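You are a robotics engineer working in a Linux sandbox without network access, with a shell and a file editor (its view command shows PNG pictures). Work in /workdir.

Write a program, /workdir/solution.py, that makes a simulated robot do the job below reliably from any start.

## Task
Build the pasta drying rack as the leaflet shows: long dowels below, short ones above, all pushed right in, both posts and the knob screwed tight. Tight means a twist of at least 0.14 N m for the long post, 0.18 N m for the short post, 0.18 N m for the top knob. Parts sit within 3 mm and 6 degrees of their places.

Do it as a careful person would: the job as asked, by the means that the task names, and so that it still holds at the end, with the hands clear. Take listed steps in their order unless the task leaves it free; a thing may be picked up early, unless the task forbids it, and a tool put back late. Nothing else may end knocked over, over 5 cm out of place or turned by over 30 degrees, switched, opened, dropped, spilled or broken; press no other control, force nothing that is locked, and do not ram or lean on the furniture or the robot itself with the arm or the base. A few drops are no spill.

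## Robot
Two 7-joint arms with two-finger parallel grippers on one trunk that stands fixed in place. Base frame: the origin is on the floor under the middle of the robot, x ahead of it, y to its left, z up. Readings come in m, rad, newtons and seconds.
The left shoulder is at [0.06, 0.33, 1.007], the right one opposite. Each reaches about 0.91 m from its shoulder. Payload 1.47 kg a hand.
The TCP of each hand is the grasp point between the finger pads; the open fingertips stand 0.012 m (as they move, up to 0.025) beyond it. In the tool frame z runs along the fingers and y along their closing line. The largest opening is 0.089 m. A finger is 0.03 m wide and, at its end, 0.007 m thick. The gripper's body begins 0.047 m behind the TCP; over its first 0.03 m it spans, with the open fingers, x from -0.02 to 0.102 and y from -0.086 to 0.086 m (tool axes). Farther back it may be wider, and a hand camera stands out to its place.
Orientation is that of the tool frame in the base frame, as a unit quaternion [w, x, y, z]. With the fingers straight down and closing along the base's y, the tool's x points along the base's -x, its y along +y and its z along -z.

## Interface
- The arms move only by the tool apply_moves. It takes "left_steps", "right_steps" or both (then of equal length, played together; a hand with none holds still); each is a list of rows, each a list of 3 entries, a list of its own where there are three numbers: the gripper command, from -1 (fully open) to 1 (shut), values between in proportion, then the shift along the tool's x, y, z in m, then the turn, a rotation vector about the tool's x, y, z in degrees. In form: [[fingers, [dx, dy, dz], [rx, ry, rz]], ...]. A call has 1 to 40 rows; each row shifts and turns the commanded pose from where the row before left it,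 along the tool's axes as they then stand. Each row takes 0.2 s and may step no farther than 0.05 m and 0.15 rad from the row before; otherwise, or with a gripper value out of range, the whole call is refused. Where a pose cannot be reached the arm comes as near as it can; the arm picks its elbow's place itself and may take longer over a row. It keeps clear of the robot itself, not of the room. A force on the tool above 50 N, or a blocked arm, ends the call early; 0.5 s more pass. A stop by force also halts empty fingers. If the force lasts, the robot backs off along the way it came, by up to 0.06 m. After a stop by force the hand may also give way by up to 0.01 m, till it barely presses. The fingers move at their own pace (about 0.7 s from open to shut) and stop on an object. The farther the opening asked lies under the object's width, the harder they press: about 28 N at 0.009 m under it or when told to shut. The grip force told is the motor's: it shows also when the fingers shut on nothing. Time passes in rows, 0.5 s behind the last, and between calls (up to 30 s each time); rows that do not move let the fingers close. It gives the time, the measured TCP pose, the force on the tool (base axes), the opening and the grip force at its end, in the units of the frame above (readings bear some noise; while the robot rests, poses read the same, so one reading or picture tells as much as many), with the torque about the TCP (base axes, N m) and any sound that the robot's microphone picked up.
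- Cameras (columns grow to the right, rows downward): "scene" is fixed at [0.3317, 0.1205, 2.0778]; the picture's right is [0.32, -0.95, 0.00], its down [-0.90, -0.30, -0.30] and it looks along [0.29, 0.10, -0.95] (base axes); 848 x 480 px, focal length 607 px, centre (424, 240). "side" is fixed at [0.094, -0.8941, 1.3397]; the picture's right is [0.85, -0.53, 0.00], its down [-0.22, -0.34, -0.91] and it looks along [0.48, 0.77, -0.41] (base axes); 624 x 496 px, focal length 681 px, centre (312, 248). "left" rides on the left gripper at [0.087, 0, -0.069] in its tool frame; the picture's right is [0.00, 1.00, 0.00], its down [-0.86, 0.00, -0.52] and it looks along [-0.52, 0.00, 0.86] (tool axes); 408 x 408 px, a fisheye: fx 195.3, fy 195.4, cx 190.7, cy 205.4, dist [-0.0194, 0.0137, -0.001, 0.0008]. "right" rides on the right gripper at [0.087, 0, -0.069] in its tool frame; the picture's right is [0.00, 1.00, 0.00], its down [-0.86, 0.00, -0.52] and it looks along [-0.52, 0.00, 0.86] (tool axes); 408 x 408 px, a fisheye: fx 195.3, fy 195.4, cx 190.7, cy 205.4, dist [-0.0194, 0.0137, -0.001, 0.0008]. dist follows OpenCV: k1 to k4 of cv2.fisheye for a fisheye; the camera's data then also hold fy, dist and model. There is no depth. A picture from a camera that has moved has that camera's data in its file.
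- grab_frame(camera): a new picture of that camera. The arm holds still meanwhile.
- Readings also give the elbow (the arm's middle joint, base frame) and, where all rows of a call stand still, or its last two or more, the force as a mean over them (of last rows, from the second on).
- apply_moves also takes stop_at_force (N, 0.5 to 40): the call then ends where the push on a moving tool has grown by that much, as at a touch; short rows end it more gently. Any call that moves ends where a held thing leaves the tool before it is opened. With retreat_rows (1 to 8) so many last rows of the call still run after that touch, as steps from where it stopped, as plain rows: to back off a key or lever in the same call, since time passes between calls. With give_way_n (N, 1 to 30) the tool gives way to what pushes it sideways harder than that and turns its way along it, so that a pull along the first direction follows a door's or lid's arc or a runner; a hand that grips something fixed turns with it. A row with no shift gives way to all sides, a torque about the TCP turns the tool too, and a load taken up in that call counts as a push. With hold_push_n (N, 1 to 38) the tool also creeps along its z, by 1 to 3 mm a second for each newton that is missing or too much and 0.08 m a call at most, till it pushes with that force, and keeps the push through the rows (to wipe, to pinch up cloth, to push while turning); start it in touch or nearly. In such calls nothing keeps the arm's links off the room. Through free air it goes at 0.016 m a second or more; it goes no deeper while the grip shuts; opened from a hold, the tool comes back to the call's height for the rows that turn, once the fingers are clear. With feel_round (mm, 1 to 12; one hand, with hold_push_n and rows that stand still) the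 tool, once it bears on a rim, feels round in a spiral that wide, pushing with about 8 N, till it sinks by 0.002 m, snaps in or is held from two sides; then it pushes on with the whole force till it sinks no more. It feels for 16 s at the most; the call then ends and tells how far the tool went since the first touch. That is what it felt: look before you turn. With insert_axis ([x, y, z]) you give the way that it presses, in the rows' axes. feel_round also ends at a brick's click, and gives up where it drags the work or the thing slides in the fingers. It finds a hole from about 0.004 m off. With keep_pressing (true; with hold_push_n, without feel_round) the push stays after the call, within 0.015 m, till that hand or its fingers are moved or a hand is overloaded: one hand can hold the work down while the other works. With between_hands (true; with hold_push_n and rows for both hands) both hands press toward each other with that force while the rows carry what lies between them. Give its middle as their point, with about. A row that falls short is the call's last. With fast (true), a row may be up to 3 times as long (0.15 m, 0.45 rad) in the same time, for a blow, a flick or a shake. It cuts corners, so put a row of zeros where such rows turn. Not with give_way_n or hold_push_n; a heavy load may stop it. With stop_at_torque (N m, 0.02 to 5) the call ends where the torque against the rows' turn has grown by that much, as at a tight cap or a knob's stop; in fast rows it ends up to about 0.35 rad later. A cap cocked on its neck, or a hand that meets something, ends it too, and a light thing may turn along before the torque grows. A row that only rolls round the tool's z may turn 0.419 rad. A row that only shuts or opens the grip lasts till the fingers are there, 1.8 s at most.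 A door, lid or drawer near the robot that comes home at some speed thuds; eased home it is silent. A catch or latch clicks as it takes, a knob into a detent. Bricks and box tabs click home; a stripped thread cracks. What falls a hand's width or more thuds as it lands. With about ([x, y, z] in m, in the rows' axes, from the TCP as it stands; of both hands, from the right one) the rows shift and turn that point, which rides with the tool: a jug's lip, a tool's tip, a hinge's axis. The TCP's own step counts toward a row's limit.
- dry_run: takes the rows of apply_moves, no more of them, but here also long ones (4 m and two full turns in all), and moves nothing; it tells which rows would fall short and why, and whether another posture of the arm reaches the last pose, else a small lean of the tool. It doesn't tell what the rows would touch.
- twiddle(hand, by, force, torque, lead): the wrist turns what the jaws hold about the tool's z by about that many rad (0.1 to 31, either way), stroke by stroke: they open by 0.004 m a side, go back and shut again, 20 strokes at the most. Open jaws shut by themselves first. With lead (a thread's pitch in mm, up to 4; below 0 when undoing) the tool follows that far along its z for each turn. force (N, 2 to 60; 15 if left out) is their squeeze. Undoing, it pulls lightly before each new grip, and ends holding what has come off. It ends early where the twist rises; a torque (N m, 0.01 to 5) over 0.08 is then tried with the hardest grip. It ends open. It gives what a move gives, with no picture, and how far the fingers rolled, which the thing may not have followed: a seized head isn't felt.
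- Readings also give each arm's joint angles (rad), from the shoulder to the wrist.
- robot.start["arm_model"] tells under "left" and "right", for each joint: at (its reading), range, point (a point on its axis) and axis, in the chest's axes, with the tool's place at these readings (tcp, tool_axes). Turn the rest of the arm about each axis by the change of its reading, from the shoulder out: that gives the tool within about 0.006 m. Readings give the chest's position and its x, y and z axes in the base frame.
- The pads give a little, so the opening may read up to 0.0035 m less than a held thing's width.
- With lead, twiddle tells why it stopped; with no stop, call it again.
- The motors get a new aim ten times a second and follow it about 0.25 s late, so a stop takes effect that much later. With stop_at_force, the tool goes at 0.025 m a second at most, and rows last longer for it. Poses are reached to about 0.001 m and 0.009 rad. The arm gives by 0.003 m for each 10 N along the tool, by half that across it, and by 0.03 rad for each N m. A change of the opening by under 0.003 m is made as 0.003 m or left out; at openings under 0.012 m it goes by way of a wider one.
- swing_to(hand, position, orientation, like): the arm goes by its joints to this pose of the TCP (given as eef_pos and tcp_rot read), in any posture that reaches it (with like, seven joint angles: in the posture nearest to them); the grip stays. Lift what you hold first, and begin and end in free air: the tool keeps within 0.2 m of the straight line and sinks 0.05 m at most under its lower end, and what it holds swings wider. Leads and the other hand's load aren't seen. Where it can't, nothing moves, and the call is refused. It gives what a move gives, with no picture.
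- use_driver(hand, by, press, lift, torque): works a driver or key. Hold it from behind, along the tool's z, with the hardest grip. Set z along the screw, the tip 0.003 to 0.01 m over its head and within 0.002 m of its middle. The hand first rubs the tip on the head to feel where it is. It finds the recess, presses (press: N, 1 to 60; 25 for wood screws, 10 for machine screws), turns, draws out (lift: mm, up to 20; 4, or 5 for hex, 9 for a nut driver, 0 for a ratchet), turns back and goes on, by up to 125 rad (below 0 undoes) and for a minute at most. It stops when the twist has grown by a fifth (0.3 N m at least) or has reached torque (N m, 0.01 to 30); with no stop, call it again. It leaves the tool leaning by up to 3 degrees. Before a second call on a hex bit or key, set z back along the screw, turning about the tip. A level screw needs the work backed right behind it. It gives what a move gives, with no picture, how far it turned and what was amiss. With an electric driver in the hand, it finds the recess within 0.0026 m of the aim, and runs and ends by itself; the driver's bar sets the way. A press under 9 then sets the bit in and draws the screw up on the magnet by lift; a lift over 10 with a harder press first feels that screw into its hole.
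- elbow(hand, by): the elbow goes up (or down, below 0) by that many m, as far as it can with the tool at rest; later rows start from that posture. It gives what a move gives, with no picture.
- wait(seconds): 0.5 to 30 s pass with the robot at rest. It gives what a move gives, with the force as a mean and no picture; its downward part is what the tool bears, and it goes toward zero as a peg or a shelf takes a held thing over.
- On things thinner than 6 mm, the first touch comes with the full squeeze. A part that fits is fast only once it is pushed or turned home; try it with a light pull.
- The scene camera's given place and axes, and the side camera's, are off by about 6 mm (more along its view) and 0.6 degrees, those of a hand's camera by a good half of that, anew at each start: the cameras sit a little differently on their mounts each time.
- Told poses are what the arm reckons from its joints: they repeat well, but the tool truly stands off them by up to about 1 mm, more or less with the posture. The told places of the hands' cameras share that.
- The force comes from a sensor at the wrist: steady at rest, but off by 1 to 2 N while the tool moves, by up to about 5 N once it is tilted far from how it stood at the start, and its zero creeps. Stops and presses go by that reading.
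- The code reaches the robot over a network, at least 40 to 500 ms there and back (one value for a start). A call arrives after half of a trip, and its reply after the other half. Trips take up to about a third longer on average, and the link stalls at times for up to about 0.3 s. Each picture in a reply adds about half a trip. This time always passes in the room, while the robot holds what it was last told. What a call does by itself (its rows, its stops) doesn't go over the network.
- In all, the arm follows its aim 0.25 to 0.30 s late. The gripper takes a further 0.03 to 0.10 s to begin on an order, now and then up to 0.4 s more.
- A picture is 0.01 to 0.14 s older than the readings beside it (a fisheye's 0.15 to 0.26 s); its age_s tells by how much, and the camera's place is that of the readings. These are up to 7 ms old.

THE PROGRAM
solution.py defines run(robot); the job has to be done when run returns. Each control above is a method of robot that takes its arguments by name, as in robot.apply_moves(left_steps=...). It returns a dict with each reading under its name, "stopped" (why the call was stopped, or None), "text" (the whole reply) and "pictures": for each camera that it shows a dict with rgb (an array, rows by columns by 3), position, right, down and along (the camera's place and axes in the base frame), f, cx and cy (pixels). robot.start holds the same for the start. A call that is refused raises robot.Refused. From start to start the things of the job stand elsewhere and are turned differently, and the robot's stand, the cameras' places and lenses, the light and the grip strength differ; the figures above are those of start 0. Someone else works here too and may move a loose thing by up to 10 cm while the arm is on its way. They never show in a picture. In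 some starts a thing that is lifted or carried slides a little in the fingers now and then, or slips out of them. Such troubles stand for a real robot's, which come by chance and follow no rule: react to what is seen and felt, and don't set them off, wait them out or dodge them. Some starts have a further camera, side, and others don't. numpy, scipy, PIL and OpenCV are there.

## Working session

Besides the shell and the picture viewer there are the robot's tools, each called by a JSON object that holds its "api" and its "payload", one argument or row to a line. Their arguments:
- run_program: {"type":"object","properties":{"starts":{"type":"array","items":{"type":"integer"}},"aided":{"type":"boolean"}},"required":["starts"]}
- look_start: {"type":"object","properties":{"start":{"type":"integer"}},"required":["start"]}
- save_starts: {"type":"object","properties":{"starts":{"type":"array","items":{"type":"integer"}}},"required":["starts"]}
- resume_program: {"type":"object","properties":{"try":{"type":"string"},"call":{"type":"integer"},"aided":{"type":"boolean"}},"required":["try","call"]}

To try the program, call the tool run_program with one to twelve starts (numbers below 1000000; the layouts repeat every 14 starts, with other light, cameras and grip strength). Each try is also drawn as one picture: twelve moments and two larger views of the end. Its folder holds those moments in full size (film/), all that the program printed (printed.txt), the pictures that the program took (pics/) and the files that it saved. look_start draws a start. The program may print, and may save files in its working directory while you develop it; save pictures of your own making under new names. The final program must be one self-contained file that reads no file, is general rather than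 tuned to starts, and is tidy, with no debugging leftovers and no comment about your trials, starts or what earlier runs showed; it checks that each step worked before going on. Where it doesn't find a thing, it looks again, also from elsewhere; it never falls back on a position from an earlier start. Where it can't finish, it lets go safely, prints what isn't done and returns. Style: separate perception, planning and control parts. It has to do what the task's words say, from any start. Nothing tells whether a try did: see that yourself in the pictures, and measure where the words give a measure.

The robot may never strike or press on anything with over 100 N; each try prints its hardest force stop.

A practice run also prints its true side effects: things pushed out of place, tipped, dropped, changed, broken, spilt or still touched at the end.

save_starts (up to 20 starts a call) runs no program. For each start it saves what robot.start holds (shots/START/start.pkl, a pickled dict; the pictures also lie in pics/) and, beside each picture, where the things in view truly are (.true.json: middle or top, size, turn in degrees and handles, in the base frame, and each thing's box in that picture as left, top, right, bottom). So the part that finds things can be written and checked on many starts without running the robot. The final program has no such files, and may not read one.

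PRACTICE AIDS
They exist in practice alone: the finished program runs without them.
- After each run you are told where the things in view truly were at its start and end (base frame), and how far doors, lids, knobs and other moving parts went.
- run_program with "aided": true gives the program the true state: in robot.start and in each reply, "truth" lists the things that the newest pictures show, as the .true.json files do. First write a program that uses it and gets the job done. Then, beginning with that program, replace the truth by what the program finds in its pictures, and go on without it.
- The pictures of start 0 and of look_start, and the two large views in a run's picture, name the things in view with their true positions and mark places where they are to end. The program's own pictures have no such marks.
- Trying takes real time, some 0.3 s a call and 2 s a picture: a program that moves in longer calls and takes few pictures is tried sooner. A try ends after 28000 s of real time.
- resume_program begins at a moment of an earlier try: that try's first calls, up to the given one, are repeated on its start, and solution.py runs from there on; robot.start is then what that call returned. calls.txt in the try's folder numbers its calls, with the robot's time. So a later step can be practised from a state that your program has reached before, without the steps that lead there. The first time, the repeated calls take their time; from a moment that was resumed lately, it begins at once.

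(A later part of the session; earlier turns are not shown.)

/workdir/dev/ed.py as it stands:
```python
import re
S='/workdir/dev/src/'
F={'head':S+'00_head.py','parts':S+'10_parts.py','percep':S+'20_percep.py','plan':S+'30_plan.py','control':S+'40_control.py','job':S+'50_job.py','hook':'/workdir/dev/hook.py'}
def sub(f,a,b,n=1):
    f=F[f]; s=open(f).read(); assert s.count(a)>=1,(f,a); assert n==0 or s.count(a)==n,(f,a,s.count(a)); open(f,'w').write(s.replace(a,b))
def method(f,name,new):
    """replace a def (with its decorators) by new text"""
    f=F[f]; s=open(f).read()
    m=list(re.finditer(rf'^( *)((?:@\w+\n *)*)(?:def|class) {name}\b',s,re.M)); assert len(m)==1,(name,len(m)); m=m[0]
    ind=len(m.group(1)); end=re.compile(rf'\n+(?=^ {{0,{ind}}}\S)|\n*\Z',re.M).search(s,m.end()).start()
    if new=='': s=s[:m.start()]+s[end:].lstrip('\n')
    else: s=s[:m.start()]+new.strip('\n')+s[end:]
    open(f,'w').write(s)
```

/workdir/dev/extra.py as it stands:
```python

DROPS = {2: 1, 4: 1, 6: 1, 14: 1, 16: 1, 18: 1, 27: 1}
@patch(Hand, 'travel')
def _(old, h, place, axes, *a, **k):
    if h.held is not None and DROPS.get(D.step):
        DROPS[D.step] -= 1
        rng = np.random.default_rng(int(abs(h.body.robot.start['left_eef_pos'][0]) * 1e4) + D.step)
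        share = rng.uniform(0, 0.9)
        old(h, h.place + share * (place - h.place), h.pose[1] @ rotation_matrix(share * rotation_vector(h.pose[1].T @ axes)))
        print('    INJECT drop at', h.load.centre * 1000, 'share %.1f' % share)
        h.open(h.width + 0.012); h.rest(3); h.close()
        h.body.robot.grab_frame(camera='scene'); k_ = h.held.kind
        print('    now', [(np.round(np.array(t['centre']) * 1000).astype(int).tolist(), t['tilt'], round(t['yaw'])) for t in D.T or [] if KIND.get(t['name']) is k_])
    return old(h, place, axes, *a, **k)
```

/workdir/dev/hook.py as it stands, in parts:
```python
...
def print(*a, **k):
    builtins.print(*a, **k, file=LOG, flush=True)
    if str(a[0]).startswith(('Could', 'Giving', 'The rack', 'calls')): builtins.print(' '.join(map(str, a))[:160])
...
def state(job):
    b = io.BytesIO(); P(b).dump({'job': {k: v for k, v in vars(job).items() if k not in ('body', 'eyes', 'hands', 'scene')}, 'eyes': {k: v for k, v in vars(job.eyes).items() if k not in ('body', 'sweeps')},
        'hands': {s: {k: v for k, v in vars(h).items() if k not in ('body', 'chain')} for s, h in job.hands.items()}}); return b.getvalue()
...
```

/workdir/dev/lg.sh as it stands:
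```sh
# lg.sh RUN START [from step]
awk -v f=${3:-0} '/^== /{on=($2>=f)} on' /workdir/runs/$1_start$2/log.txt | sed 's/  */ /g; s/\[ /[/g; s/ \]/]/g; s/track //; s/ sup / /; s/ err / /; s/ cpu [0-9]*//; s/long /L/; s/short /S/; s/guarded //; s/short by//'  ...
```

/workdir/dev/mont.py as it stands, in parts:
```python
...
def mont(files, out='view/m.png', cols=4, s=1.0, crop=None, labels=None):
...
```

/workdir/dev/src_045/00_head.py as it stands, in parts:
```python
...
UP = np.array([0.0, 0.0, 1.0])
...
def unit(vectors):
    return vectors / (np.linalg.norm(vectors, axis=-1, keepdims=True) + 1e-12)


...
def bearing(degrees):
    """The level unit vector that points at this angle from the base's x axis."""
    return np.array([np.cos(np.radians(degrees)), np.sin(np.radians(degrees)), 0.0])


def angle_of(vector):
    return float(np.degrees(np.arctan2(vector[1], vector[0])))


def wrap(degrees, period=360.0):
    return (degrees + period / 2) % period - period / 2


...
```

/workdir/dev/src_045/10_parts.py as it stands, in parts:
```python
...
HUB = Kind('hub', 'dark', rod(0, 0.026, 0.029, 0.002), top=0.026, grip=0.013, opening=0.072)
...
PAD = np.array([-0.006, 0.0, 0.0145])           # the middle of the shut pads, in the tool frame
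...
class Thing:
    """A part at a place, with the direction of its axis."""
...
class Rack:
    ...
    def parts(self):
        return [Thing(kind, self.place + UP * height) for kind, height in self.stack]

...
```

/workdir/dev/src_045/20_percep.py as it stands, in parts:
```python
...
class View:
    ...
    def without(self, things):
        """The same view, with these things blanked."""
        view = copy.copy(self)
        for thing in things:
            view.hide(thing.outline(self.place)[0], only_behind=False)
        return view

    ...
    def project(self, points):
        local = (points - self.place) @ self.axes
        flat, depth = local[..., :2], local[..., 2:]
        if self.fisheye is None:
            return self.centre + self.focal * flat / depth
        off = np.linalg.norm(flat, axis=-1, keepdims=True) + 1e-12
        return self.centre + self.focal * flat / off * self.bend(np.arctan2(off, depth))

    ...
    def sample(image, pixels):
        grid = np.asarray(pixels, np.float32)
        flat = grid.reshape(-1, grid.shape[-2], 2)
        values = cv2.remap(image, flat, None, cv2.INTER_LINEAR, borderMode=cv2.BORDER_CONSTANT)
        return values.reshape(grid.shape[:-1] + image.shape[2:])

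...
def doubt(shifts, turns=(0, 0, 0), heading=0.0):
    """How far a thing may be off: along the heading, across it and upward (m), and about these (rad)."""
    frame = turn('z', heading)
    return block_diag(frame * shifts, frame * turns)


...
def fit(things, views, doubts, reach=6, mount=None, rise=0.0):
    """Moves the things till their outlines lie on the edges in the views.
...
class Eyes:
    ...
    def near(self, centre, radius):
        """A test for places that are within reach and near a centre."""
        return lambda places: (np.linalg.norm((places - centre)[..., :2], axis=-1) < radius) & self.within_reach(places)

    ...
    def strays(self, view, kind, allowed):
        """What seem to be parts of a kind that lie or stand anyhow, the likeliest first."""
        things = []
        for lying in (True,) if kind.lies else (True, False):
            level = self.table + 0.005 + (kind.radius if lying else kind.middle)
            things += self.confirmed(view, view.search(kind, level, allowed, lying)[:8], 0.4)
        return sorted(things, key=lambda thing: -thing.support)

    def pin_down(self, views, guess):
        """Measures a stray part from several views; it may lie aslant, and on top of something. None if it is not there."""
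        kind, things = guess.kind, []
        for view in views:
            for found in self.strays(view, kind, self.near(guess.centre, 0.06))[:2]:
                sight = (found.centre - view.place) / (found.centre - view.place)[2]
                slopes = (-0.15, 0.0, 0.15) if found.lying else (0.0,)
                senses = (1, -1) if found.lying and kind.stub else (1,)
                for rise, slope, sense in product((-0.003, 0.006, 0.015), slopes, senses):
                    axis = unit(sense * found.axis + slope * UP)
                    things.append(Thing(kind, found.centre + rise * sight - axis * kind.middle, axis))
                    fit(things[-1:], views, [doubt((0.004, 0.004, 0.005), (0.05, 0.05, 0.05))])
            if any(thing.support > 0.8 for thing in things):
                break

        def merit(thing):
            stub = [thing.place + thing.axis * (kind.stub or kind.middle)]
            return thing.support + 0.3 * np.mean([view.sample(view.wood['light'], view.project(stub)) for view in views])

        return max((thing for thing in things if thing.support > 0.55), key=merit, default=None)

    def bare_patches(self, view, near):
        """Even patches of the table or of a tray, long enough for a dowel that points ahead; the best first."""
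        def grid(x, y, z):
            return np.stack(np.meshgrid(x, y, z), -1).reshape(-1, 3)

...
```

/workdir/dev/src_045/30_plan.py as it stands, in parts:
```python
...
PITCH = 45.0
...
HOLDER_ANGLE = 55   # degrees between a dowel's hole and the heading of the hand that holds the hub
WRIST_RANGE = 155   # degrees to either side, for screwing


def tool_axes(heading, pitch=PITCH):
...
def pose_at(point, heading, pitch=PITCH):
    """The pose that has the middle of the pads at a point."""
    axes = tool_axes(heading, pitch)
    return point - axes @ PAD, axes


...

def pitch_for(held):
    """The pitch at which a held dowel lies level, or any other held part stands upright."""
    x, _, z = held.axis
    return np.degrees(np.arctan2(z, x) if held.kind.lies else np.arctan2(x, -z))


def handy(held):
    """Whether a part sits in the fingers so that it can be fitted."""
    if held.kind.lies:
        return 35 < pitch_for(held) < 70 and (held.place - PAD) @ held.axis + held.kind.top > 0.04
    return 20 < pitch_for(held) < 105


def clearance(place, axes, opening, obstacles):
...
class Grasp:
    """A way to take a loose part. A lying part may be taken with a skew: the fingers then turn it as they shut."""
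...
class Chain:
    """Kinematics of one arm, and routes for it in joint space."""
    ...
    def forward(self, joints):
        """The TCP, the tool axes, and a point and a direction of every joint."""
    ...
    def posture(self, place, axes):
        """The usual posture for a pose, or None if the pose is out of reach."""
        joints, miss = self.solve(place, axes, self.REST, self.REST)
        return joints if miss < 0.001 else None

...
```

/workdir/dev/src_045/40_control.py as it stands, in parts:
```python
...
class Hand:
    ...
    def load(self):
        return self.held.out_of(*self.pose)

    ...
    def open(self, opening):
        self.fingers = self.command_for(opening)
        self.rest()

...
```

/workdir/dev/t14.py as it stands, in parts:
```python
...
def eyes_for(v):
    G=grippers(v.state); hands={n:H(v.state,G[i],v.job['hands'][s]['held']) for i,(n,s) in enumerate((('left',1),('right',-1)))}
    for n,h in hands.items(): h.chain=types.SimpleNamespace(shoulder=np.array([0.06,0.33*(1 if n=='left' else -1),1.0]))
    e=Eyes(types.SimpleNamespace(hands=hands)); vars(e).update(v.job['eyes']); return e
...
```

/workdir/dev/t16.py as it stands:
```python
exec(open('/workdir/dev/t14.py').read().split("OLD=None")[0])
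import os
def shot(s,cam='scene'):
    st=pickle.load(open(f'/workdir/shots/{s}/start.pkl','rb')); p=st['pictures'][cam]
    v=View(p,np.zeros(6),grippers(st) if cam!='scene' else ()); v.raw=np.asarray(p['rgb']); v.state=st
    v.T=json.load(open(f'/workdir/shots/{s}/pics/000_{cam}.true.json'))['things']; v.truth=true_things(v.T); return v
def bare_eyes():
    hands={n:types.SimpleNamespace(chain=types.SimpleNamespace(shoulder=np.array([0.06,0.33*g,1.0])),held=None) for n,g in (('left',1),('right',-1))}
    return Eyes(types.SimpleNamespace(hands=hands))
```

{"api": "run_program", "payload": {
  "starts": [1,2,4,6],
  "aided": true
}}

```text
start 1: the program ran to its end; ended at 514 s after 402 calls; force stops 0; side effects: none; picture: runs/046_start1/film.png
truly, at the start (base frame, m): drying rack foot middle [0.702, 0.139, 0.757], turned -87.0 degrees; hub middle [0.617, 0.328, 0.758], turned -86.0 degrees; long dowel middle [0.672, 0.397, 0.761], turned -86.0 degrees; long dowel middle [0.669, 0.437, 0.761], turned -86.0 degrees; long dowel middle [0.667, 0.477, 0.761], turned -86.0 degrees; long dowel middle [0.664, 0.517, 0.761], turned -86.0 degrees; hub middle [0.61, -0.055, 0.758], turned -90.0 degrees; short dowel middle [0.67, -0.12, 0.761], turned -90.0 degrees; short dowel middle [0.67, -0.16, 0.761], turned -90.0 degrees; short dowel middle [0.67, -0.2, 0.761], turned -90.0 degrees; short dowel middle [0.67, -0.24, 0.761], turned -90.0 degrees; long post middle [0.801, 0.346, 0.816], turned -86.0 degrees; short post middle [0.795, -0.06, 0.795], turned -90.0 degrees; top knob middle [0.705, -0.06, 0.763], turned -90.0 degrees
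truly, at the end (base frame, m): drying rack foot middle [0.596, 0.137, 0.757], turned -84.0 degrees; hub middle [0.605, 0.31, 0.765], turned -108.0 degrees; long dowel middle [0.674, 0.403, 0.761], turned -87.0 degrees; long dowel middle [0.672, 0.443, 0.761], turned -87.0 degrees; long dowel middle [0.67, 0.483, 0.761], turned -87.0 degrees; long dowel middle [0.668, 0.523, 0.761], turned -87.0 degrees; hub middle [0.61, -0.055, 0.758], turned -90.0 degrees; short dowel middle [0.67, -0.12, 0.761], turned -90.0 degrees; short dowel middle [0.67, -0.16, 0.761], turned -90.0 degrees; short dowel middle [0.67, -0.2, 0.761], turned -90.0 degrees; short dowel middle [0.67, -0.24, 0.761], turned -90.0 degrees; long post middle [0.596, 0.137, 0.834], turned -135.0 degrees; short post middle [0.795, -0.06, 0.795], turned -90.0 degrees; top knob middle [0.705, -0.06, 0.763], turned -90.0 degrees
truly, parts that move: white pizza box left side turns from 90 (shut) to 0 (open) degrees: 0 at the start, 0 to 0 on the way, 0 at the end; white pizza box left front ear turns from 90 (shut) to 0 (open) degrees: -0 at the start, -0 to -0 on the way, -0 at the end
Could not set the long post on: the long post has slipped out of the fingers.
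Could not slide a hub onto the long post: the hub has slipped out of the fingers.
Could not slide a hub onto the long post: the fingers have missed the hub.
Could not slide a hub onto the long post: the fingers have missed the hub.
Could not slide a hub onto the long post: the fingers have missed the hub.
Giving up. Not done: slide a hub onto the long post; turn a hole of that hub to the side; push long dowel 1 in; turn the hub on
calls 402 t 513.8

start 2: the program ran to its end; ended at 331 s after 230 calls; force stops 0; side effects: pr long post is still touched; picture: runs/046_start2/film.png
truly, at the start (base frame, m): drying rack foot middle [0.696, 0.122, 0.757], turned -79.0 degrees; hub middle [0.626, 0.318, 0.758], turned -88.0 degrees; long dowel middle [0.684, 0.385, 0.761], turned -88.0 degrees; long dowel middle [0.682, 0.425, 0.761], turned -88.0 degrees; long dowel middle [0.681, 0.465, 0.761], turned -88.0 degrees; long dowel middle [0.679, 0.505, 0.761], turned -88.0 degrees; hub middle [0.676, -0.05, 0.758], turned -94.0 degrees; short dowel middle [0.731, -0.119, 0.761], turned -94.0 degrees; short dowel middle [0.729, -0.159, 0.761], turned -94.0 degrees; short dowel middle [0.726, -0.199, 0.761], turned -94.0 degrees; short dowel middle [0.723, -0.238, 0.761], turned -94.0 degrees; long post middle [0.811, 0.33, 0.816], turned -88.0 degrees; short post middle [0.86, -0.067, 0.795], turned -94.0 degrees; top knob middle [0.77, -0.061, 0.763], turned -94.0 degrees; blue rack tray middle [0.708, 0.411, 0.749], turned -88.0 degrees
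truly, at the end (base frame, m): drying rack foot middle [0.599, 0.124, 0.757], turned -79.0 degrees; hub middle [0.626, 0.318, 0.758], turned -89.0 degrees; long dowel middle [0.684, 0.384, 0.761], turned -88.0 degrees; long dowel middle [0.683, 0.424, 0.761], turned -88.0 degrees; long dowel middle [0.681, 0.464, 0.761], turned -88.0 degrees; long dowel middle [0.68, 0.504, 0.761], turned -88.0 degrees; hub middle [0.676, -0.05, 0.758], turned -94.0 degrees; short dowel middle [0.731, -0.119, 0.761], turned -94.0 degrees; short dowel middle [0.729, -0.159, 0.761], turned -94.0 degrees; short dowel middle [0.726, -0.199, 0.761], turned -94.0 degrees; short dowel middle [0.723, -0.238, 0.761], turned -94.0 degrees; long post middle [0.686, 0.39, 0.995], turned -19.0 degrees; short post middle [0.86, -0.067, 0.795], turned -94.0 degrees; top knob middle [0.77, -0.061, 0.763], turned -94.0 degrees; blue rack tray middle [0.708, 0.41, 0.749], turned -88.0 degrees; grey rack tray middle [0.755, -0.145, 0.749], turned -94.0 degrees
Could not set the long post on: the long post has slipped out of the fingers.
Could not set the long post on: the rack is not where it was.
Could not set the long post on: the left arm was stopped on its way: stopped (left hand): the arm was blocked; the commanded pose is now the measured one.
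Could not set the long post on: the left arm was stopped on its way: stopped (left hand): the arm was blocked; the commanded pose is now the measured one.
Giving up. Not done: set the long post on; screw the long post tight; slide a hub onto the long post; turn a hole of that hub to the side; push long dowel 1 in;
Could not clear the hands: the left arm was stopped on its way: stopped (left hand): the arm was blocked (forearm on something outside); the commanded pose is n
calls 228 t 330.6

start 4: the program ran to its end; ended at 641 s after 390 calls; force stops 0; side effects: none; picture: runs/046_start4/film.png
truly, at the start (base frame, m): drying rack foot middle [0.709, 0.187, 0.757], turned 137.0 degrees; hub middle [0.624, 0.386, 0.758], turned -93.0 degrees; long dowel middle [0.688, 0.448, 0.761], turned -93.0 degrees; long dowel middle [0.69, 0.488, 0.761], turned -93.0 degrees; long dowel middle [0.693, 0.528, 0.761], turned -93.0 degrees; long dowel middle [0.695, 0.568, 0.761], turned -93.0 degrees; hub middle [0.619, -0.006, 0.758], turned -90.0 degrees; short dowel middle [0.678, -0.072, 0.761], turned -90.0 degrees; short dowel middle [0.678, -0.112, 0.761], turned -90.0 degrees; short dowel middle [0.678, -0.152, 0.761], turned -90.0 degrees; short dowel middle [0.677, -0.192, 0.761], turned -90.0 degrees; long post middle [0.809, 0.381, 0.816], turned -93.0 degrees; short post middle [0.804, -0.013, 0.795], turned -90.0 degrees; top knob middle [0.714, -0.012, 0.763], turned -90.0 degrees; grey rack tray middle [0.703, -0.097, 0.749], turned -90.0 degrees
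truly, at the end (base frame, m): drying rack foot middle [0.599, 0.189, 0.757], turned 141.0 degrees; hub middle [0.585, 0.289, 0.761], turned -129.0 degrees; long dowel middle [0.688, 0.448, 0.761], turned -93.0 degrees; long dowel middle [0.69, 0.488, 0.761], turned -93.0 degrees; long dowel middle [0.693, 0.528, 0.761], turned -93.0 degrees; long dowel middle [0.695, 0.568, 0.761], turned -93.0 degrees; hub middle [0.619, -0.006, 0.758], turned -90.0 degrees; short dowel middle [0.678, -0.072, 0.761], turned -90.0 degrees; short dowel middle [0.678, -0.112, 0.761], turned -90.0 degrees; short dowel middle [0.678, -0.152, 0.761], turned -90.0 degrees; short dowel middle [0.677, -0.192, 0.761], turned -90.0 degrees; long post middle [0.599, 0.189, 0.834], turned -163.0 degrees; short post middle [0.804, -0.013, 0.795], turned -90.0 degrees; top knob middle [0.714, -0.012, 0.763], turned -90.0 degrees
Could not set the long post on: the long post has slipped out of the fingers.
Could not slide a hub onto the long post: the hub has slipped out of the fingers.
Could not slide a hub onto the long post: the fingers have missed the hub.
Could not slide a hub onto the long post: the fingers have missed the hub.
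Could not slide a hub onto the long post: the fingers have missed the hub.
Giving up. Not done: slide a hub onto the long post; turn a hole of that hub to the side; push long dowel 1 in; turn the hub on
calls 390 t 640.8

start 6: the program ran to its end; ended at 239 s after 182 calls; force stops 0; side effects: none; picture: runs/046_start6/film.png
truly, at the start (base frame, m): drying rack foot middle [0.692, 0.055, 0.757], turned 117.0 degrees; hub middle [0.63, 0.255, 0.758], turned -91.0 degrees; long dowel middle [0.691, 0.319, 0.761], turned -91.0 degrees; long dowel middle [0.692, 0.359, 0.761], turned -91.0 degrees; long dowel middle [0.692, 0.399, 0.761], turned -91.0 degrees; long dowel middle [0.693, 0.439, 0.761], turned -91.0 degrees; hub middle [0.611, -0.167, 0.758], turned -83.0 degrees; short dowel middle [0.679, -0.224, 0.761], turned -83.0 degrees; short dowel middle [0.683, -0.264, 0.761], turned -83.0 degrees; short dowel middle [0.688, -0.304, 0.761], turned -83.0 degrees; short dowel middle [0.693, -0.343, 0.761], turned -83.0 degrees; long post middle [0.815, 0.257, 0.816], turned -91.0 degrees; short post middle [0.796, -0.15, 0.795], turned -83.0 degrees; top knob middle [0.706, -0.161, 0.763], turned -83.0 degrees; grey rack tray middle [0.706, -0.246, 0.749], turned -83.0 degrees
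truly, at the end (base frame, m): drying rack foot middle [0.596, 0.054, 0.757], turned 119.0 degrees; hub middle [0.63, 0.254, 0.758], turned -91.0 degrees; long dowel middle [0.694, 0.306, 0.757], turned -75.0 degrees; long dowel middle [0.691, 0.358, 0.761], turned -91.0 degrees; long dowel middle [0.692, 0.398, 0.761], turned -91.0 degrees; long dowel middle [0.693, 0.438, 0.761], turned -91.0 degrees; hub middle [0.611, -0.167, 0.758], turned -83.0 degrees; short dowel middle [0.679, -0.224, 0.761], turned -83.0 degrees; short dowel middle [0.683, -0.264, 0.761], turned -83.0 degrees; short dowel middle [0.688, -0.304, 0.761], turned -83.0 degrees; short dowel middle [0.693, -0.343, 0.761], turned -83.0 degrees; long post middle [0.672, 0.553, 0.754], turned -90.0 degrees; short post middle [0.796, -0.15, 0.795], turned -83.0 degrees; top knob middle [0.706, -0.161, 0.763], turned -83.0 degrees
truly, parts that move: white pizza box left side turns from 90 (shut) to 0 (open) degrees: 0 at the start, 0 to 0 on the way, 0 at the end
Could not set the long post on: the long post has slipped out of the fingers.
Could not set the long post on: [0.6 0.1 0.9] is out of reach of the left arm.
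Could not set the long post on: [0.6 0.1 0.9] is out of reach of the left arm.
Could not set the long post on: [0.6 0.1 0.9] is out of reach of the left arm.
Giving up. Not done: set the long post on; screw the long post tight; slide a hub onto the long post; turn a hole of that hub to the side; push long dowel 1 in;
calls 182 t 238.8
```

```bash
cd /workdir; for s in 1 2 4 6; do echo "--- $s"; sh dev/lg.sh 046 $s 2 800; done
```

```text
--- 1

== 2 set the Lpost on call 97 t 133 | #17 Lpost [-0.5 -1.4 0.3]; #18 Lpost [-0.5 -1.2 0.3]; INJECT drop at [781.3 332.3 935.4] share 0.1; ! apply_moves 156.2 ['heard: thud']; now [([782, 332, 816], 0, -85)];Could not set the Lpost on: the long post has slipped out of the fingers.;
== 2 set the Lpost on call 126 t 170 | rack #19 [597 137] [-0.4 0.5]; on #19 Lpost [-185.4 -194.5 21.3]; guess [780. 331. 797.3] up 0.94 pin #23 Lpost 0.92 [-0.4 -0.5 -0.4]; axis [-0.0, -0.0, 1.0] [781.7 331.5 796.6]; #24 Lpost [-0.5 -0.6 -0.4]; #25 Lpost [-0.6 -0.9 -0.4]; rack #26 [597 137] [-0.3 -0.9]; rack #27 [597 137] [1.4 0.2]; load moved [-0.8 -1.2 -0.4] #27 Lpost 0.72 [-1. -0.7 -0.9]; l stop Sby [0.1 0.8 9.4] F [-0.7 0.2 0.9]; on #28 Lpost 0.80 [0.1 -1.1 0.2];
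== 3 screw the Lpost tight call 186 t 241 | rack #29 [598 138] [-1. -1.3]; stroke 285 [1 2 12] ; stroke 272 [1 0 15] ; stroke 270 [-2 -1 16] ; stroke 158 [-3 2 2] stop; twist 0.44 [0.1 -1.1 13.] q7 -1.28;
== 4 slide a hub onto the Lpost call 242 t 319 | #30 hub [-1.5 -0.1 -0.2]; #31 hub [0.3 -0.9 -0.3]; INJECT drop at [605.3 306.3 934.2] share 0.2; now [([602, 311, 764], 13, -107), ([610, -55, 758], 0, -90)];Could not slide a hub onto the Lpost: the hub has slipped out of the fingers.;
== 4 slide a hub onto the Lpost call 273 t 359 | rack #32 [596 137] [-1.2 1.1]; on #32 hub [-7.2 -172.9 115.8] TILT 13; guess [601.9 310.4 757.8] up 0.81 pin #36 hub 0.84 [0.4 -0.1 -3.] lean 3.6 TILT 13; axis [0.0, 0.06, 1.0] [602.4 310.9 761.]; #37 hub [0.2 0.3 -3.] lean 3.6 TILT 13; #38 hub [-1.1 -1. -2.9] lean 3.6 TILT 13;Could not slide a hub onto the Lpost: the fingers have missed the hub.;
== 4 slide a hub onto the Lpost call 317 t 411 | rack #39 [596 137] [-0.9 0.4]; on #39 hub [-6.9 -172.6 114.8] TILT 14; guess [602.7 309.9 757.8] up 0.84 pin #43 hub 0.82 [1.3 -0.1 -4.4] lean 1.9 TILT 14; axis [-0.01, 0.03, 1.0] [603.3 309.9 760.6]; #44 hub [1.1 0.7 -4.5] lean 1.9 TILT 14; #45 hub [-0.3 -0.2 -4.4] lean 1.9 TILT 14;Could not slide a hub onto the Lpost: the fingers have missed the hub.;
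== 4 slide a hub onto the Lpost call 360 t 463 | rack #46 [596 137] [-1. 1.1]; on #46 hub [-8. -171.9 114.8] TILT 14; guess [603.8 309.2 757.8] up 0.91 pin #50 hub 0.79 [1.6 -0.6 -5.4] lean 2.1 TILT 14; axis [-0.02, 0.03, 1.0] [604.6 309.4 759.6]; #51 hub [0.7 1.3 -5.4] lean 2.1 TILT 14; #52 hub [-0.4 -0.1 -5.3] lean 2.1 TILT 14;Could not slide a hub onto the Lpost: the fingers have missed the hub.;Giving up. Not done: slide a hub onto the Lpost; turn a hole of that hub to the side; push long dowel 1 in; turn the hub on;calls 402 t 513.8;spot [595. 137.8 739.7];

--- 2

== 2 set the Lpost on call 94 t 141 | #17 Lpost [-1.4 -2. 0.7]; #18 Lpost [-1.6 -2.3 0.7]; INJECT drop at [617.8 208.2 886.4] share 0.7; now [([775, 335, 759], 90, 54)];Could not set the Lpost on: the long post has slipped out of the fingers.;
== 2 set the Lpost on call 124 t 183 | rack #19 [599 124] [-1.6 -0.6]; on #19 Lpost [-177.6 -211.6 78.7] TILT 90; guess [790.7 324.3 759.2] lying 0.86 pin #23 Lpost 0.88 [-1.4 -1.1 2.5] lean 87.0 TILT 90; axis [-0.81, 0.58, 0.05] [789. 322.8 760.5]; grasp left h -36 p 15 skew 0 aL0.052 flaw 0.203; #24 Lpost [-1. -0.9 2.4] lean 87.0 TILT 90; #25 Lpost [-2. -1.2 2.4] lean 87.0 TILT 90; l stop Sby [-0.2 -0.7 20.1] F [-0.4 0.4 -0.2]; laid down at [675.7 612.5 940.7]; guess [676.2 612.6 759.2] lying 0.79 pin #29 Lpost 0.86 [-0.2 -1.5 3.5] lean 85.9 TILT 90; axis [-1.0, -0.01, 0.07] [675.7 610.7 756.2]; grasp left h -199 p 4 skew -20 aL0.073 flaw 0.026; #30 Lpost [-0.3 0.1 3.5] lean 85.9 TILT 90; #31 Lpost [1.6 0.8 3.6] lean 85.9 TILT 90;Could not set the Lpost on: the rack is not where it was.;

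--- 4

== 2 set the Lpost on call 97 t 164 | #17 Lpost [0.6 1.4 0.6]; #18 Lpost [0.3 1.2 0.6]; INJECT drop at [775.6 362.7 930.2] share 0.1; ! apply_moves 190.8 ['heard: thud']; now [([775, 362, 816], 0, -110)];Could not set the Lpost on: the long post has slipped out of the fingers.;
== 2 set the Lpost on call 123 t 210 | rack #19 [599 188] [-1.1 2.6]; on #19 Lpost [-177.1 -171.4 21.6]; guess [772.8 365.7 797.6] up 0.94 pin #23 Lpost 0.90 [-0.1 1.1 0.3]; axis [0.0, -0.0, 1.0] [774.9 363.1 797.3]; #24 Lpost [-0. 1.4 0.3]; #25 Lpost [0. 1.3 0.3]; rack #26 [599 188] [-0.9 2.3]; rack #27 [599 188] [0.4 0.6]; load moved [-1.2 1.7 -0.2] #27 Lpost 0.77 [-1.1 2.1 -0.2]; l stop Sby [0.4 -0.8 9.5] F [-1. 0.3 -0.2]; on #28 Lpost 0.83 [1.4 0.5 -0.9];
== 3 screw the Lpost tight call 183 t 301 | rack #29 [598 188] [-0.1 1.1]; stroke 288 [-3 0 14] ; stroke 276 [-2 -3 14] ; stroke 275 [0 0 16] ; stroke 167 [-1 2 0] stop; twist 0.37 [-0.1 3.9 15.] q7 -0.75;
== 4 slide a hub onto the Lpost call 232 t 386 | #30 hub [2.1 0.5 0.]; #31 hub [-1. -0.1 -0.1]; INJECT drop at [580.5 312.4 944.6] share 0.5; ! apply_moves 417.9 ['heard: thud']; now [([583, 284, 763], 21, -124), ([619, -6, 758], 0, -90)];Could not slide a hub onto the Lpost: the hub has slipped out of the fingers.;
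== 4 slide a hub onto the Lpost call 263 t 436 | rack #32 [599 189] [-0.7 3.3]; on #32 hub [15.3 -91.7 117.1] TILT 21; guess [586.1 282.5 758.1] up 0.89 pin #36 hub 0.80 [-0.5 -0.3 2.4] lean 1.0 TILT 21; axis [-0.02, 0.0, 1.0] [582.5 283.7 765.4]; #37 hub [0.2 3.2 2.4] lean 1.0 TILT 21; #38 hub [-0. 2. 2.3] lean 1.0 TILT 21;Could not slide a hub onto the Lpost: the fingers have missed the hub.;
== 4 slide a hub onto the Lpost call 306 t 505 | rack #39 [599 189] [-0.4 3.5]; on #39 hub [14.6 -92.5 118.1] TILT 21; guess [585.7 283.6 758.1] up 0.97 pin #43 hub 0.78 [-0.7 2.4 -1.8] TILT 21; axis [-0.01, -0.0, 1.0] [583.3 287.4 760.2]; #44 hub [-1. 3.8 -1.8] TILT 21; #45 hub [-1.1 2.6 -1.8] TILT 21; l end Sby [1.5 -0.5 4.3] F [-2.3 0.1 7.5];Could not slide a hub onto the Lpost: the fingers have missed the hub.;
== 4 slide a hub onto the Lpost call 348 t 572 | rack #46 [599 189] [-0.5 3.6]; on #46 hub [13.5 -94.4 118.1] TILT 20; guess [587.5 285.6 758.1] up 0.87 pin #50 hub 0.72 [-1.7 -0.8 3.2] TILT 20; axis [-0.01, 0.01, 1.0] [583.3 286.2 765.2]; #51 hub [-0.3 3. 3.2] TILT 20; #52 hub [-0.4 2. 3.1] TILT 20;Could not slide a hub onto the Lpost: the fingers have missed the hub.;Giving up. Not done: slide a hub onto the Lpost; turn a hole of that hub to the side; push long dowel 1 in; turn the hub on;calls 390 t 640.8;spot [595. 189.3 739.6];

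--- 6

== 2 set the Lpost on call 90 t 126 | #17 Lpost [1.2 -0.2 1.8]; #18 Lpost [1.3 -0.4 1.8]; INJECT drop at [737.4 209.6 920.7] share 0.3; ! apply_moves 150.4 ['heard: thud']; now [([761, 277, 767], 82, 3)];Could not set the Lpost on: the long post has slipped out of the fingers.;
== 2 set the Lpost on call 121 t 164 | rack #19 [596 54] [1.3 0.6]; on #19 Lpost 0.01 [-164.3 -222.8 71.8] TILT 82; guess [762.3 258.3 760.3] lying 0.98 pin #23 Lpost 1.00 [1.9 0.4 0.1] lean 84.6 TILT 82; axis [0.01, 1.0, 0.09] [762.8 258.5 765.3]; grasp left h 70 p 15 skew -20 aL0.073 flaw 0.020; #24 Lpost [1.3 1.1 0.1] lean 84.6 TILT 82; #25 Lpost [1.8 1.2 0.1] lean 84.6 TILT 82;Could not set the Lpost on: [0.6 0.1 0.9] is out of reach of the left arm.;
== 2 set the Lpost on call 162 t 214 |Could not set the Lpost on: [0.6 0.1 0.9] is out of reach of the left arm.;
== 2 set the Lpost on call 166 t 218 |Could not set the Lpost on: [0.6 0.1 0.9] is out of reach of the left arm.;Giving up. Not done: set the Lpost on; screw the long post tight; slide a hub onto the long post; turn a hole of that hub to the side; push long dowel 1 in; turn the hub on; l stop Sby [-0.1 0.3 15.9] F [0.8 -0.3 0.9]; laid down at [678.9 554.2 941.7];calls 182 t 238.8;spot [595. 54.7 739.6];
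```

```bash
cd /workdir && tail -12 runs/046_start2/log.txt | cut -c1-220; cat > dev/t21.py <<'EOF'
exec(open('/workdir/dev/t16.py').read())
L=[(2,31),(2,32),(2,33),(1,38),(4,38),(6,25)]
ims=[];labs=[]
for s,n in L:
    try: v=V(46,s,n); ims.append(v.raw); labs.append(f'{s}/{n} {v.camera}')
    except Exception as e: print(s,n,e)
mont(ims,cols=3,s=1.1,labels=labs)
EOF
python dev/t21.py
```

```text
   ! refused swing_to it found no way there; nothing moved
   ! swing_to 326.4 ['the left forearm leant on something, up to 49 N', 'stopped (left hand): the arm was blocked; the commanded pose is now the measured one']
Could not set the long post on: the left arm was stopped on its way: stopped (left hand): the arm was blocked; the commanded pose is now the measured one.
   ! apply_moves 327.3 ['the left forearm leant on something, up to 10 N']
   ! swing_to 328.5 ['the left forearm leant on something, up to 24 N', 'stopped (left hand): the arm was blocked; the commanded pose is now the measured one']
Could not set the long post on: the left arm was stopped on its way: stopped (left hand): the arm was blocked; the commanded pose is now the measured one.
Giving up. Not done: set the long post on; screw the long post tight; slide a hub onto the long post; turn a hole of that hub to the side; push long dowel 1 in; turn the hub on
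   ! apply_moves 329.4 ['the left forearm leant on something, up to 4 N']
   ! swing_to 330.6 ['the left forearm leant on something, up to 29 N', 'stopped (left hand): the arm was blocked (forearm on something outside); the commanded pose is now the measured one']
Could not clear the hands: the left arm was stopped on its way: stopped (left hand): the arm was blocked (forearm on something outside); the commanded pose is now the measured one.
calls 228 t 330.6
spot [595.  122.8 739.5]
2 33 [Errno 2] No such file or directory: '/workdir/runs/046_start2/v033.pkl'
```

View /workdir/view/m.png

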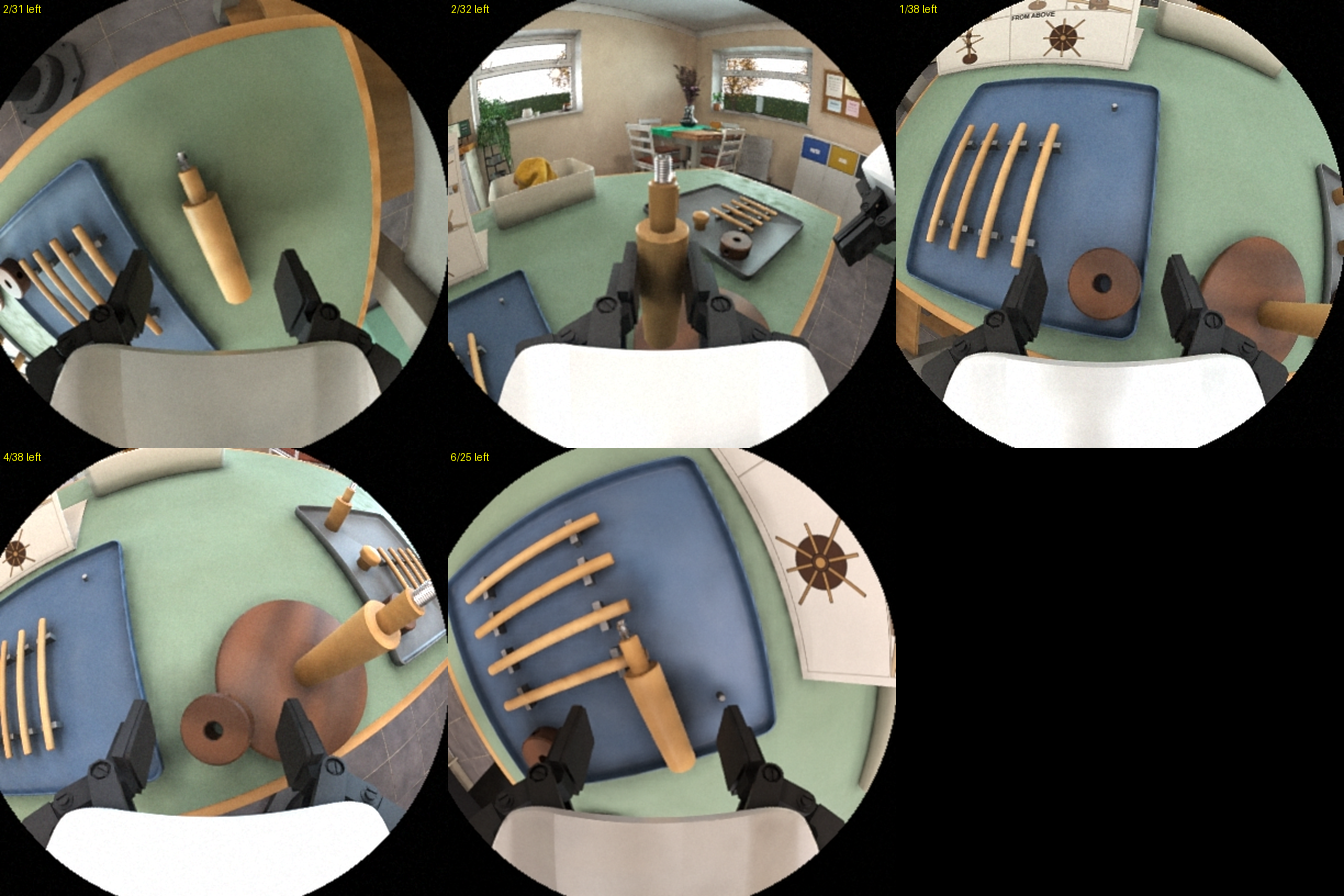

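View /workdir/runs/046_start2/film.png

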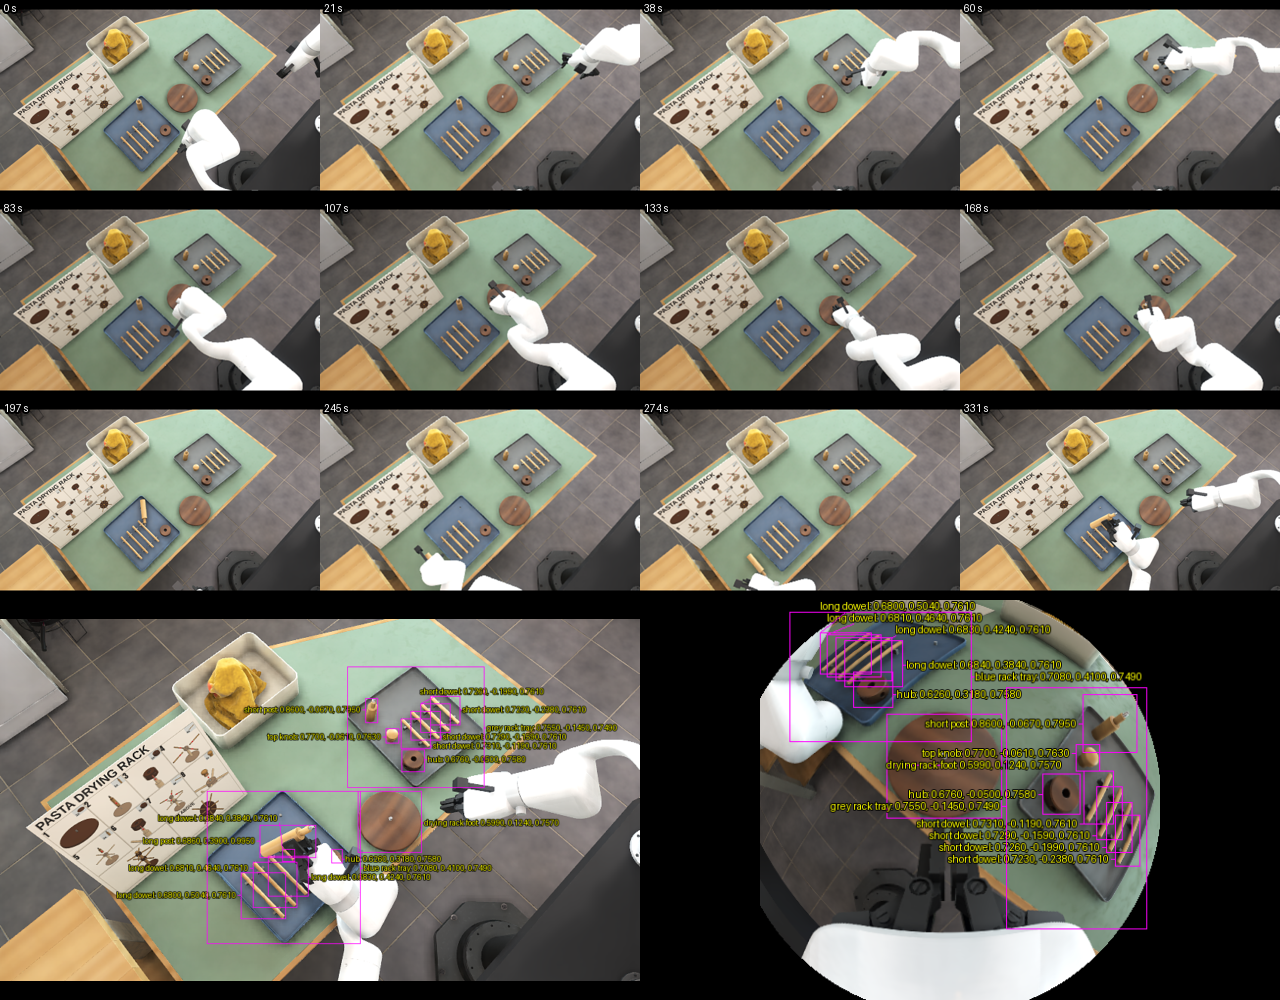

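```bash
cd /workdir && tail -22 runs/046_start2/calls.txt | cut -c1-260; cat > dev/t22.py <<'EOF'
exec(open('/workdir/dev/t16.py').read())
np.set_printoptions(precision=2)
st=pickle.load(open('/workdir/shots/2/start.pkl','rb'))
C={1:Chain(st,'left'),-1:Chain(st,'right')}
print(C[1].limits.T)
v=V(46,2,32); q=np.array(v.state['left_joint angles']); print(q, v.state['left_elbow'], C[1].forward(q)[2][[3,5]])
for pitch in (-45,-35,65,75,90):
  for sg,y in ((1,-0.01),(1,0.19),(-1,-0.01),(-1,0.19)):
    row=''
    for h in range(-180,180,15):
        ok=[]
        for z in (0.835,0.95,1.08):
            j=C[sg].posture(*pose_at(np.array([0.6,y,z]),h*sg,pitch))
            if j is None: ok.append('.')
            else:
                P=C[sg].forward(j)[2]; ok.append('x' if min(P[3][2],P[5][2])>0.85 else 'l')
        row+=''.join(ok)+' '
    print('%4d %2d %5.2f'%(pitch,sg,y),row)
print(' '*13,' '.join('%3d'%abs(h) for h in range(-180,180,15)))
EOF
python dev/t22.py
```

```text
207 298.7 s apply_moves
208 300.2 s apply_moves
209 302.4 s swing_to
210 304.2 s swing_to
211 305.9 s swing_to
212 310.3 s swing_to
213 311.9 s swing_to
214 314.0 s swing_to
215 315.1 s wait
216 315.4 s grab_frame
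217 316.6 s apply_moves
218 318.1 s apply_moves
219 319.9 s swing_to
220 321.3 s swing_to
221 322.5 s swing_to
222 323.9 s swing_to
223 325.1 s swing_to
224 326.4 s swing_to
225 327.3 s apply_moves
226 328.5 s swing_to
227 329.4 s apply_moves
228 330.6 s swing_to
[[-3.05 -2.02 -3.05 -0.05 -3.05 -1.66 -3.05]
 [ 3.05  2.06  3.05  3.16  3.05  3.11  3.05]]
[ 1.79 -1.83 -1.87  2.52 -0.29 -0.5  -1.67] [0.1699, 0.5908, 0.9169] [[0.17 0.59 0.92]
 [0.36 0.3  0.9 ]]
 -45  1 -0.01 xxx xxx xxx xxx xx. x.. ... ... ... ... ... ... ... ... ... xx. xxx xxx xxx xxx xxx xxx xx. xx. 
 -45  1  0.19 xxx xxx xxx xxx xxx xxx xxx xx. x.. ... ... ... ... ... x.. xx. xxx xxx xxx xxx xxx xxx xxx xxx 
 -45 -1 -0.01 ... xxx xxx xxx xxx xx. ... ... ... ... ... ... ... ... ... xx. xxx xxx xxx xxx xxx xxx xx. xx. 
 -45 -1  0.19 ... xxx x.. ... ... ... ... ... ... ... ... ... ... ... ... ... ... xxx xxx xxx xxx xx. x.. ... 
 -35  1 -0.01 xxx xxx xxx xxx xx. xx. ... ... ... ... ... ... ... ... ... xx. xxx xxx xxx xxx xxx xxx x.. x.. 
 -35  1  0.19 xxx xxx xxx xxx xxx xxx xxx xx. xx. x.. ... ... ... x.. xx. xx. xxx xxx xxx xxx xxx xxx xxx x.. 
 -35 -1 -0.01 ... xxx xxx xxx xxx xx. ... ... ... ... ... ... ... ... x.. xx. xxx xxx xxx xxx xxx xxx x.. x.. 
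 -35 -1  0.19 ... xx. x.. ... ... ... ... ... ... ... ... ... ... ... ... ... ... xx. xxx xxx xxx x.. ... ... 
  65  1 -0.01 ... ... ... ... xxx xxx xxx xxx xxx xxx xxx xxx xxx xxx xxx xxx xxx ... ... ... ... ... ... ... 
  65  1  0.19 ... ... ... ... xxx xxx xxx xxx xxx xxx xxx xxx xxx xxx xxx xxx xxx xxx xxx x.. ... ... ... ... 
  65 -1 -0.01 ... ... ... ... xxx xxx xxx xxx xxx xxx xxx xxx xxx xxx xxx xxx xxx ... ... ... ... ... ... ... 
  65 -1  0.19 ... ... ... ... ... xxx xxx xxx xxx xxx xxx xxx xxx xxx xx. ... ... ... ... ... ... ... ... ... 
  75  1 -0.01 ... ... ... ... xxx xxx xxx xxx lxx lxx lxx lxx lxx xxx xxx xxx xxx ... ... ... ... ... ... ... 
  75  1  0.19 ... ... ... ... xxx xxx xxx xxx xxx xxx lxx lxx lxx lxx xxx xxx xxx xxx xxx ... ... ... ... ... 
  75 -1 -0.01 ... ... ... ... xxx xxx xxx xxx lxx lxx lxx lxx lxx xxx xxx xxx xxx ... ... ... ... ... ... ... 
  75 -1  0.19 ... ... ... ... ... xxx xxx xxx lxx lxx lxx xxx xxx xxx .x. ... ... ... ... ... ... ... ... ... 
  90  1 -0.01 ... ... ... ... xxx xxx xxx xxx lxx lxx lxx lxx lxx xxx xxx xxx xxx ... ... ... ... ... ... ... 
  90  1  0.19 ... ... ... ... xxx xxx xxx xxx xxx lxx .xx .xx .xx .xx xxx xxx xxx xxx xxx ... ... ... ... ... 
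  90 -1 -0.01 ... ... ... ... xxx xxx xxx xxx lxx lxx lxx lxx lxx xxx xxx xxx xxx ... ... ... ... ... ... ... 
  90 -1  0.19 ... ... ... ... ... xxx xxx xxx lxx lxx lxx lxx xxx xxx .x. ... ... ... ... ... ... ... ... ... 
              180 165 150 135 120 105  90  75  60  45  30  15   0  15  30  45  60  75  90 105 120 135 150 165
```

```bash
cd /workdir && cat > dev/c1.py <<'EOF'
exec(open('/workdir/dev/ed.py').read())
method('plan','handy','''
def handy(held):
    """Whether a part sits in the fingers so that it can be fitted."""
    if held.kind.lies:
        return 35 < pitch_for(held) < 70 and (held.place - PAD) @ held.axis + held.kind.top > 0.04
    return 20 < pitch_for(held) < 72 or -60 < pitch_for(held) < -30
''')
method('plan','pitch_for','''
def pitch_for(held):
    """The pitch at which a held dowel lies level, or any other held part stands upright.
    It is below zero for a part that was taken lying: the camera is then on the hand's underside."""
    x, _, z = held.axis
    return np.degrees(np.arctan2(z, x) if held.kind.lies else np.arctan2(x, -z))
''')
method('plan','grasps','''
def grasps(hand, part, flaw=0.0, bias=0):
    """Ways for a hand to take a part. Those after which it cannot be fitted only serve to lay it down better."""
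    kind, outward = part.kind, angle_of(part.place - hand.chain.shoulder)
    if not part.lying:
        for aside in range(-90, 91, 15):
            cocked = max(abs(bearing(outward + aside + 90) @ part.axis) - 0.05, 0)
            awkward = 1e-4 * abs(aside - bias) + 3e-4 * max(abs(aside) - 45, 0)
            yield Grasp(hand, kind, outward + aside, flaw=flaw + awkward + 0.2 * cocked)
        return
    for sense, skew in product((1, -1), (0, 20, -20, 40, -40)):
        heading, slope = angle_of(sense * part.axis), np.degrees(np.arcsin(sense * part.axis[2]))
        awkward = 1e-4 * abs(wrap(heading - outward))
        if sense < 0 or not kind.stub:
            yield Grasp(hand, kind, heading, PITCH + min(slope, 12), skew, flaw=flaw + awkward)
        for share, pitch in product((0, 0.35, -0.35), (PITCH, 15)):
            yield Grasp(hand, kind, heading, pitch, skew, kind.middle - kind.grip + share * kind.length,
                        flaw + RELAY + awkward + 0.03 * abs(share))
''')
sub('plan',"WRIST_RANGE = 155   # degrees to either side, for screwing\n","WRIST_RANGE = 155   # degrees to either side, for screwing\nRELAY = 0.2         # the flaw of a grasp after which the part has to be laid down and taken again\n")
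method('percep','pin_down','''
    def pin_down(self, views, guess):
        """Measures a stray part from several views; it may rest aslant on something. None if it is not there."""
        kind, things = guess.kind, []
        for view in views:
            for found in self.strays(view, kind, self.near(guess.centre, 0.06))[:2]:
                sight = (found.centre - view.place) / (found.centre - view.place)[2]
                if found.lying:
                    axes = [sense * found.axis + slope * UP
                            for sense in ((1, -1) if kind.stub else (1,)) for slope in (-0.15, 0.0, 0.15)]
                else:
                    axes = [UP] + [UP + 0.3 * bearing(angle) for angle in range(0, 360, 60) if kind is HUB]
                for rise, axis in product((-0.003, 0.006, 0.015), unit(np.array(axes))):
                    things.append(Thing(kind, found.centre + rise * sight - axis * kind.middle, axis))
                    fit(things[-1:], views, [doubt((0.004, 0.004, 0.005), (0.05, 0.05, 0.05))])
            if any(thing.support > 0.8 for thing in things):
                break

        def merit(thing):
            stub = [thing.place + thing.axis * (kind.stub or kind.middle)]
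            wood = [view.sample(view.wood[kind.wood], view.project(stub)) for view in views]
            return thing.support + 0.3 * np.mean(wood) * bool(kind.stub)

        return max((thing for thing in things if thing.support > 0.55), key=merit, default=None)
''')
EOF
python dev/c1.py; cat > dev/t23.py <<'EOF'
exec(open('/workdir/dev/t16.py').read())
ims=[]
for s,n in ((1,36),(1,43),(1,50),(4,36),(4,43),(4,50)):
    vs=[V(46,s,k) for k in range(n-2,n+1)]; e=eyes_for(vs[0]); r=vs[0].job['job']['rack']
    T=[t for t in vs[-1].T if t['name']=='hub' and t['tilt']>0][0]
    g=Thing(HUB,np.array(T['centre'])-[0,0,0.018]); t0=time.time()
    t=e.pin_down([v.without([r.parts[0]]) for v in vs],g)
    print(s,n,'%.1fs'%(time.time()-t0),'sup %.2f'%t.support,(t.centre-T['centre'])*1000,'lean %.0f dir %.0f true %d'%(np.degrees(np.arccos(t.axis[2])),angle_of(t.axis),T['tilt']))
EOF
python dev/t23.py
```

```text
1 36 0.7s sup 0.87 [-0.2 -0.4 -2. ] lean 16 dir 107 true 13
1 43 0.8s sup 0.86 [ 0.6 -0.1 -3.2] lean 15 dir 113 true 14
1 50 0.7s sup 0.83 [ 0.2 -0.5 -0.9] lean 15 dir 73 true 14
4 36 0.8s sup 0.88 [ 1.   2.4 -3.3] lean 19 dir -63 true 21
4 43 0.8s sup 0.90 [-0.3  2.9 -1.6] lean 18 dir -62 true 21
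4 50 0.8s sup 0.83 [-0.3  2.  -1.1] lean 18 dir -62 true 20
```

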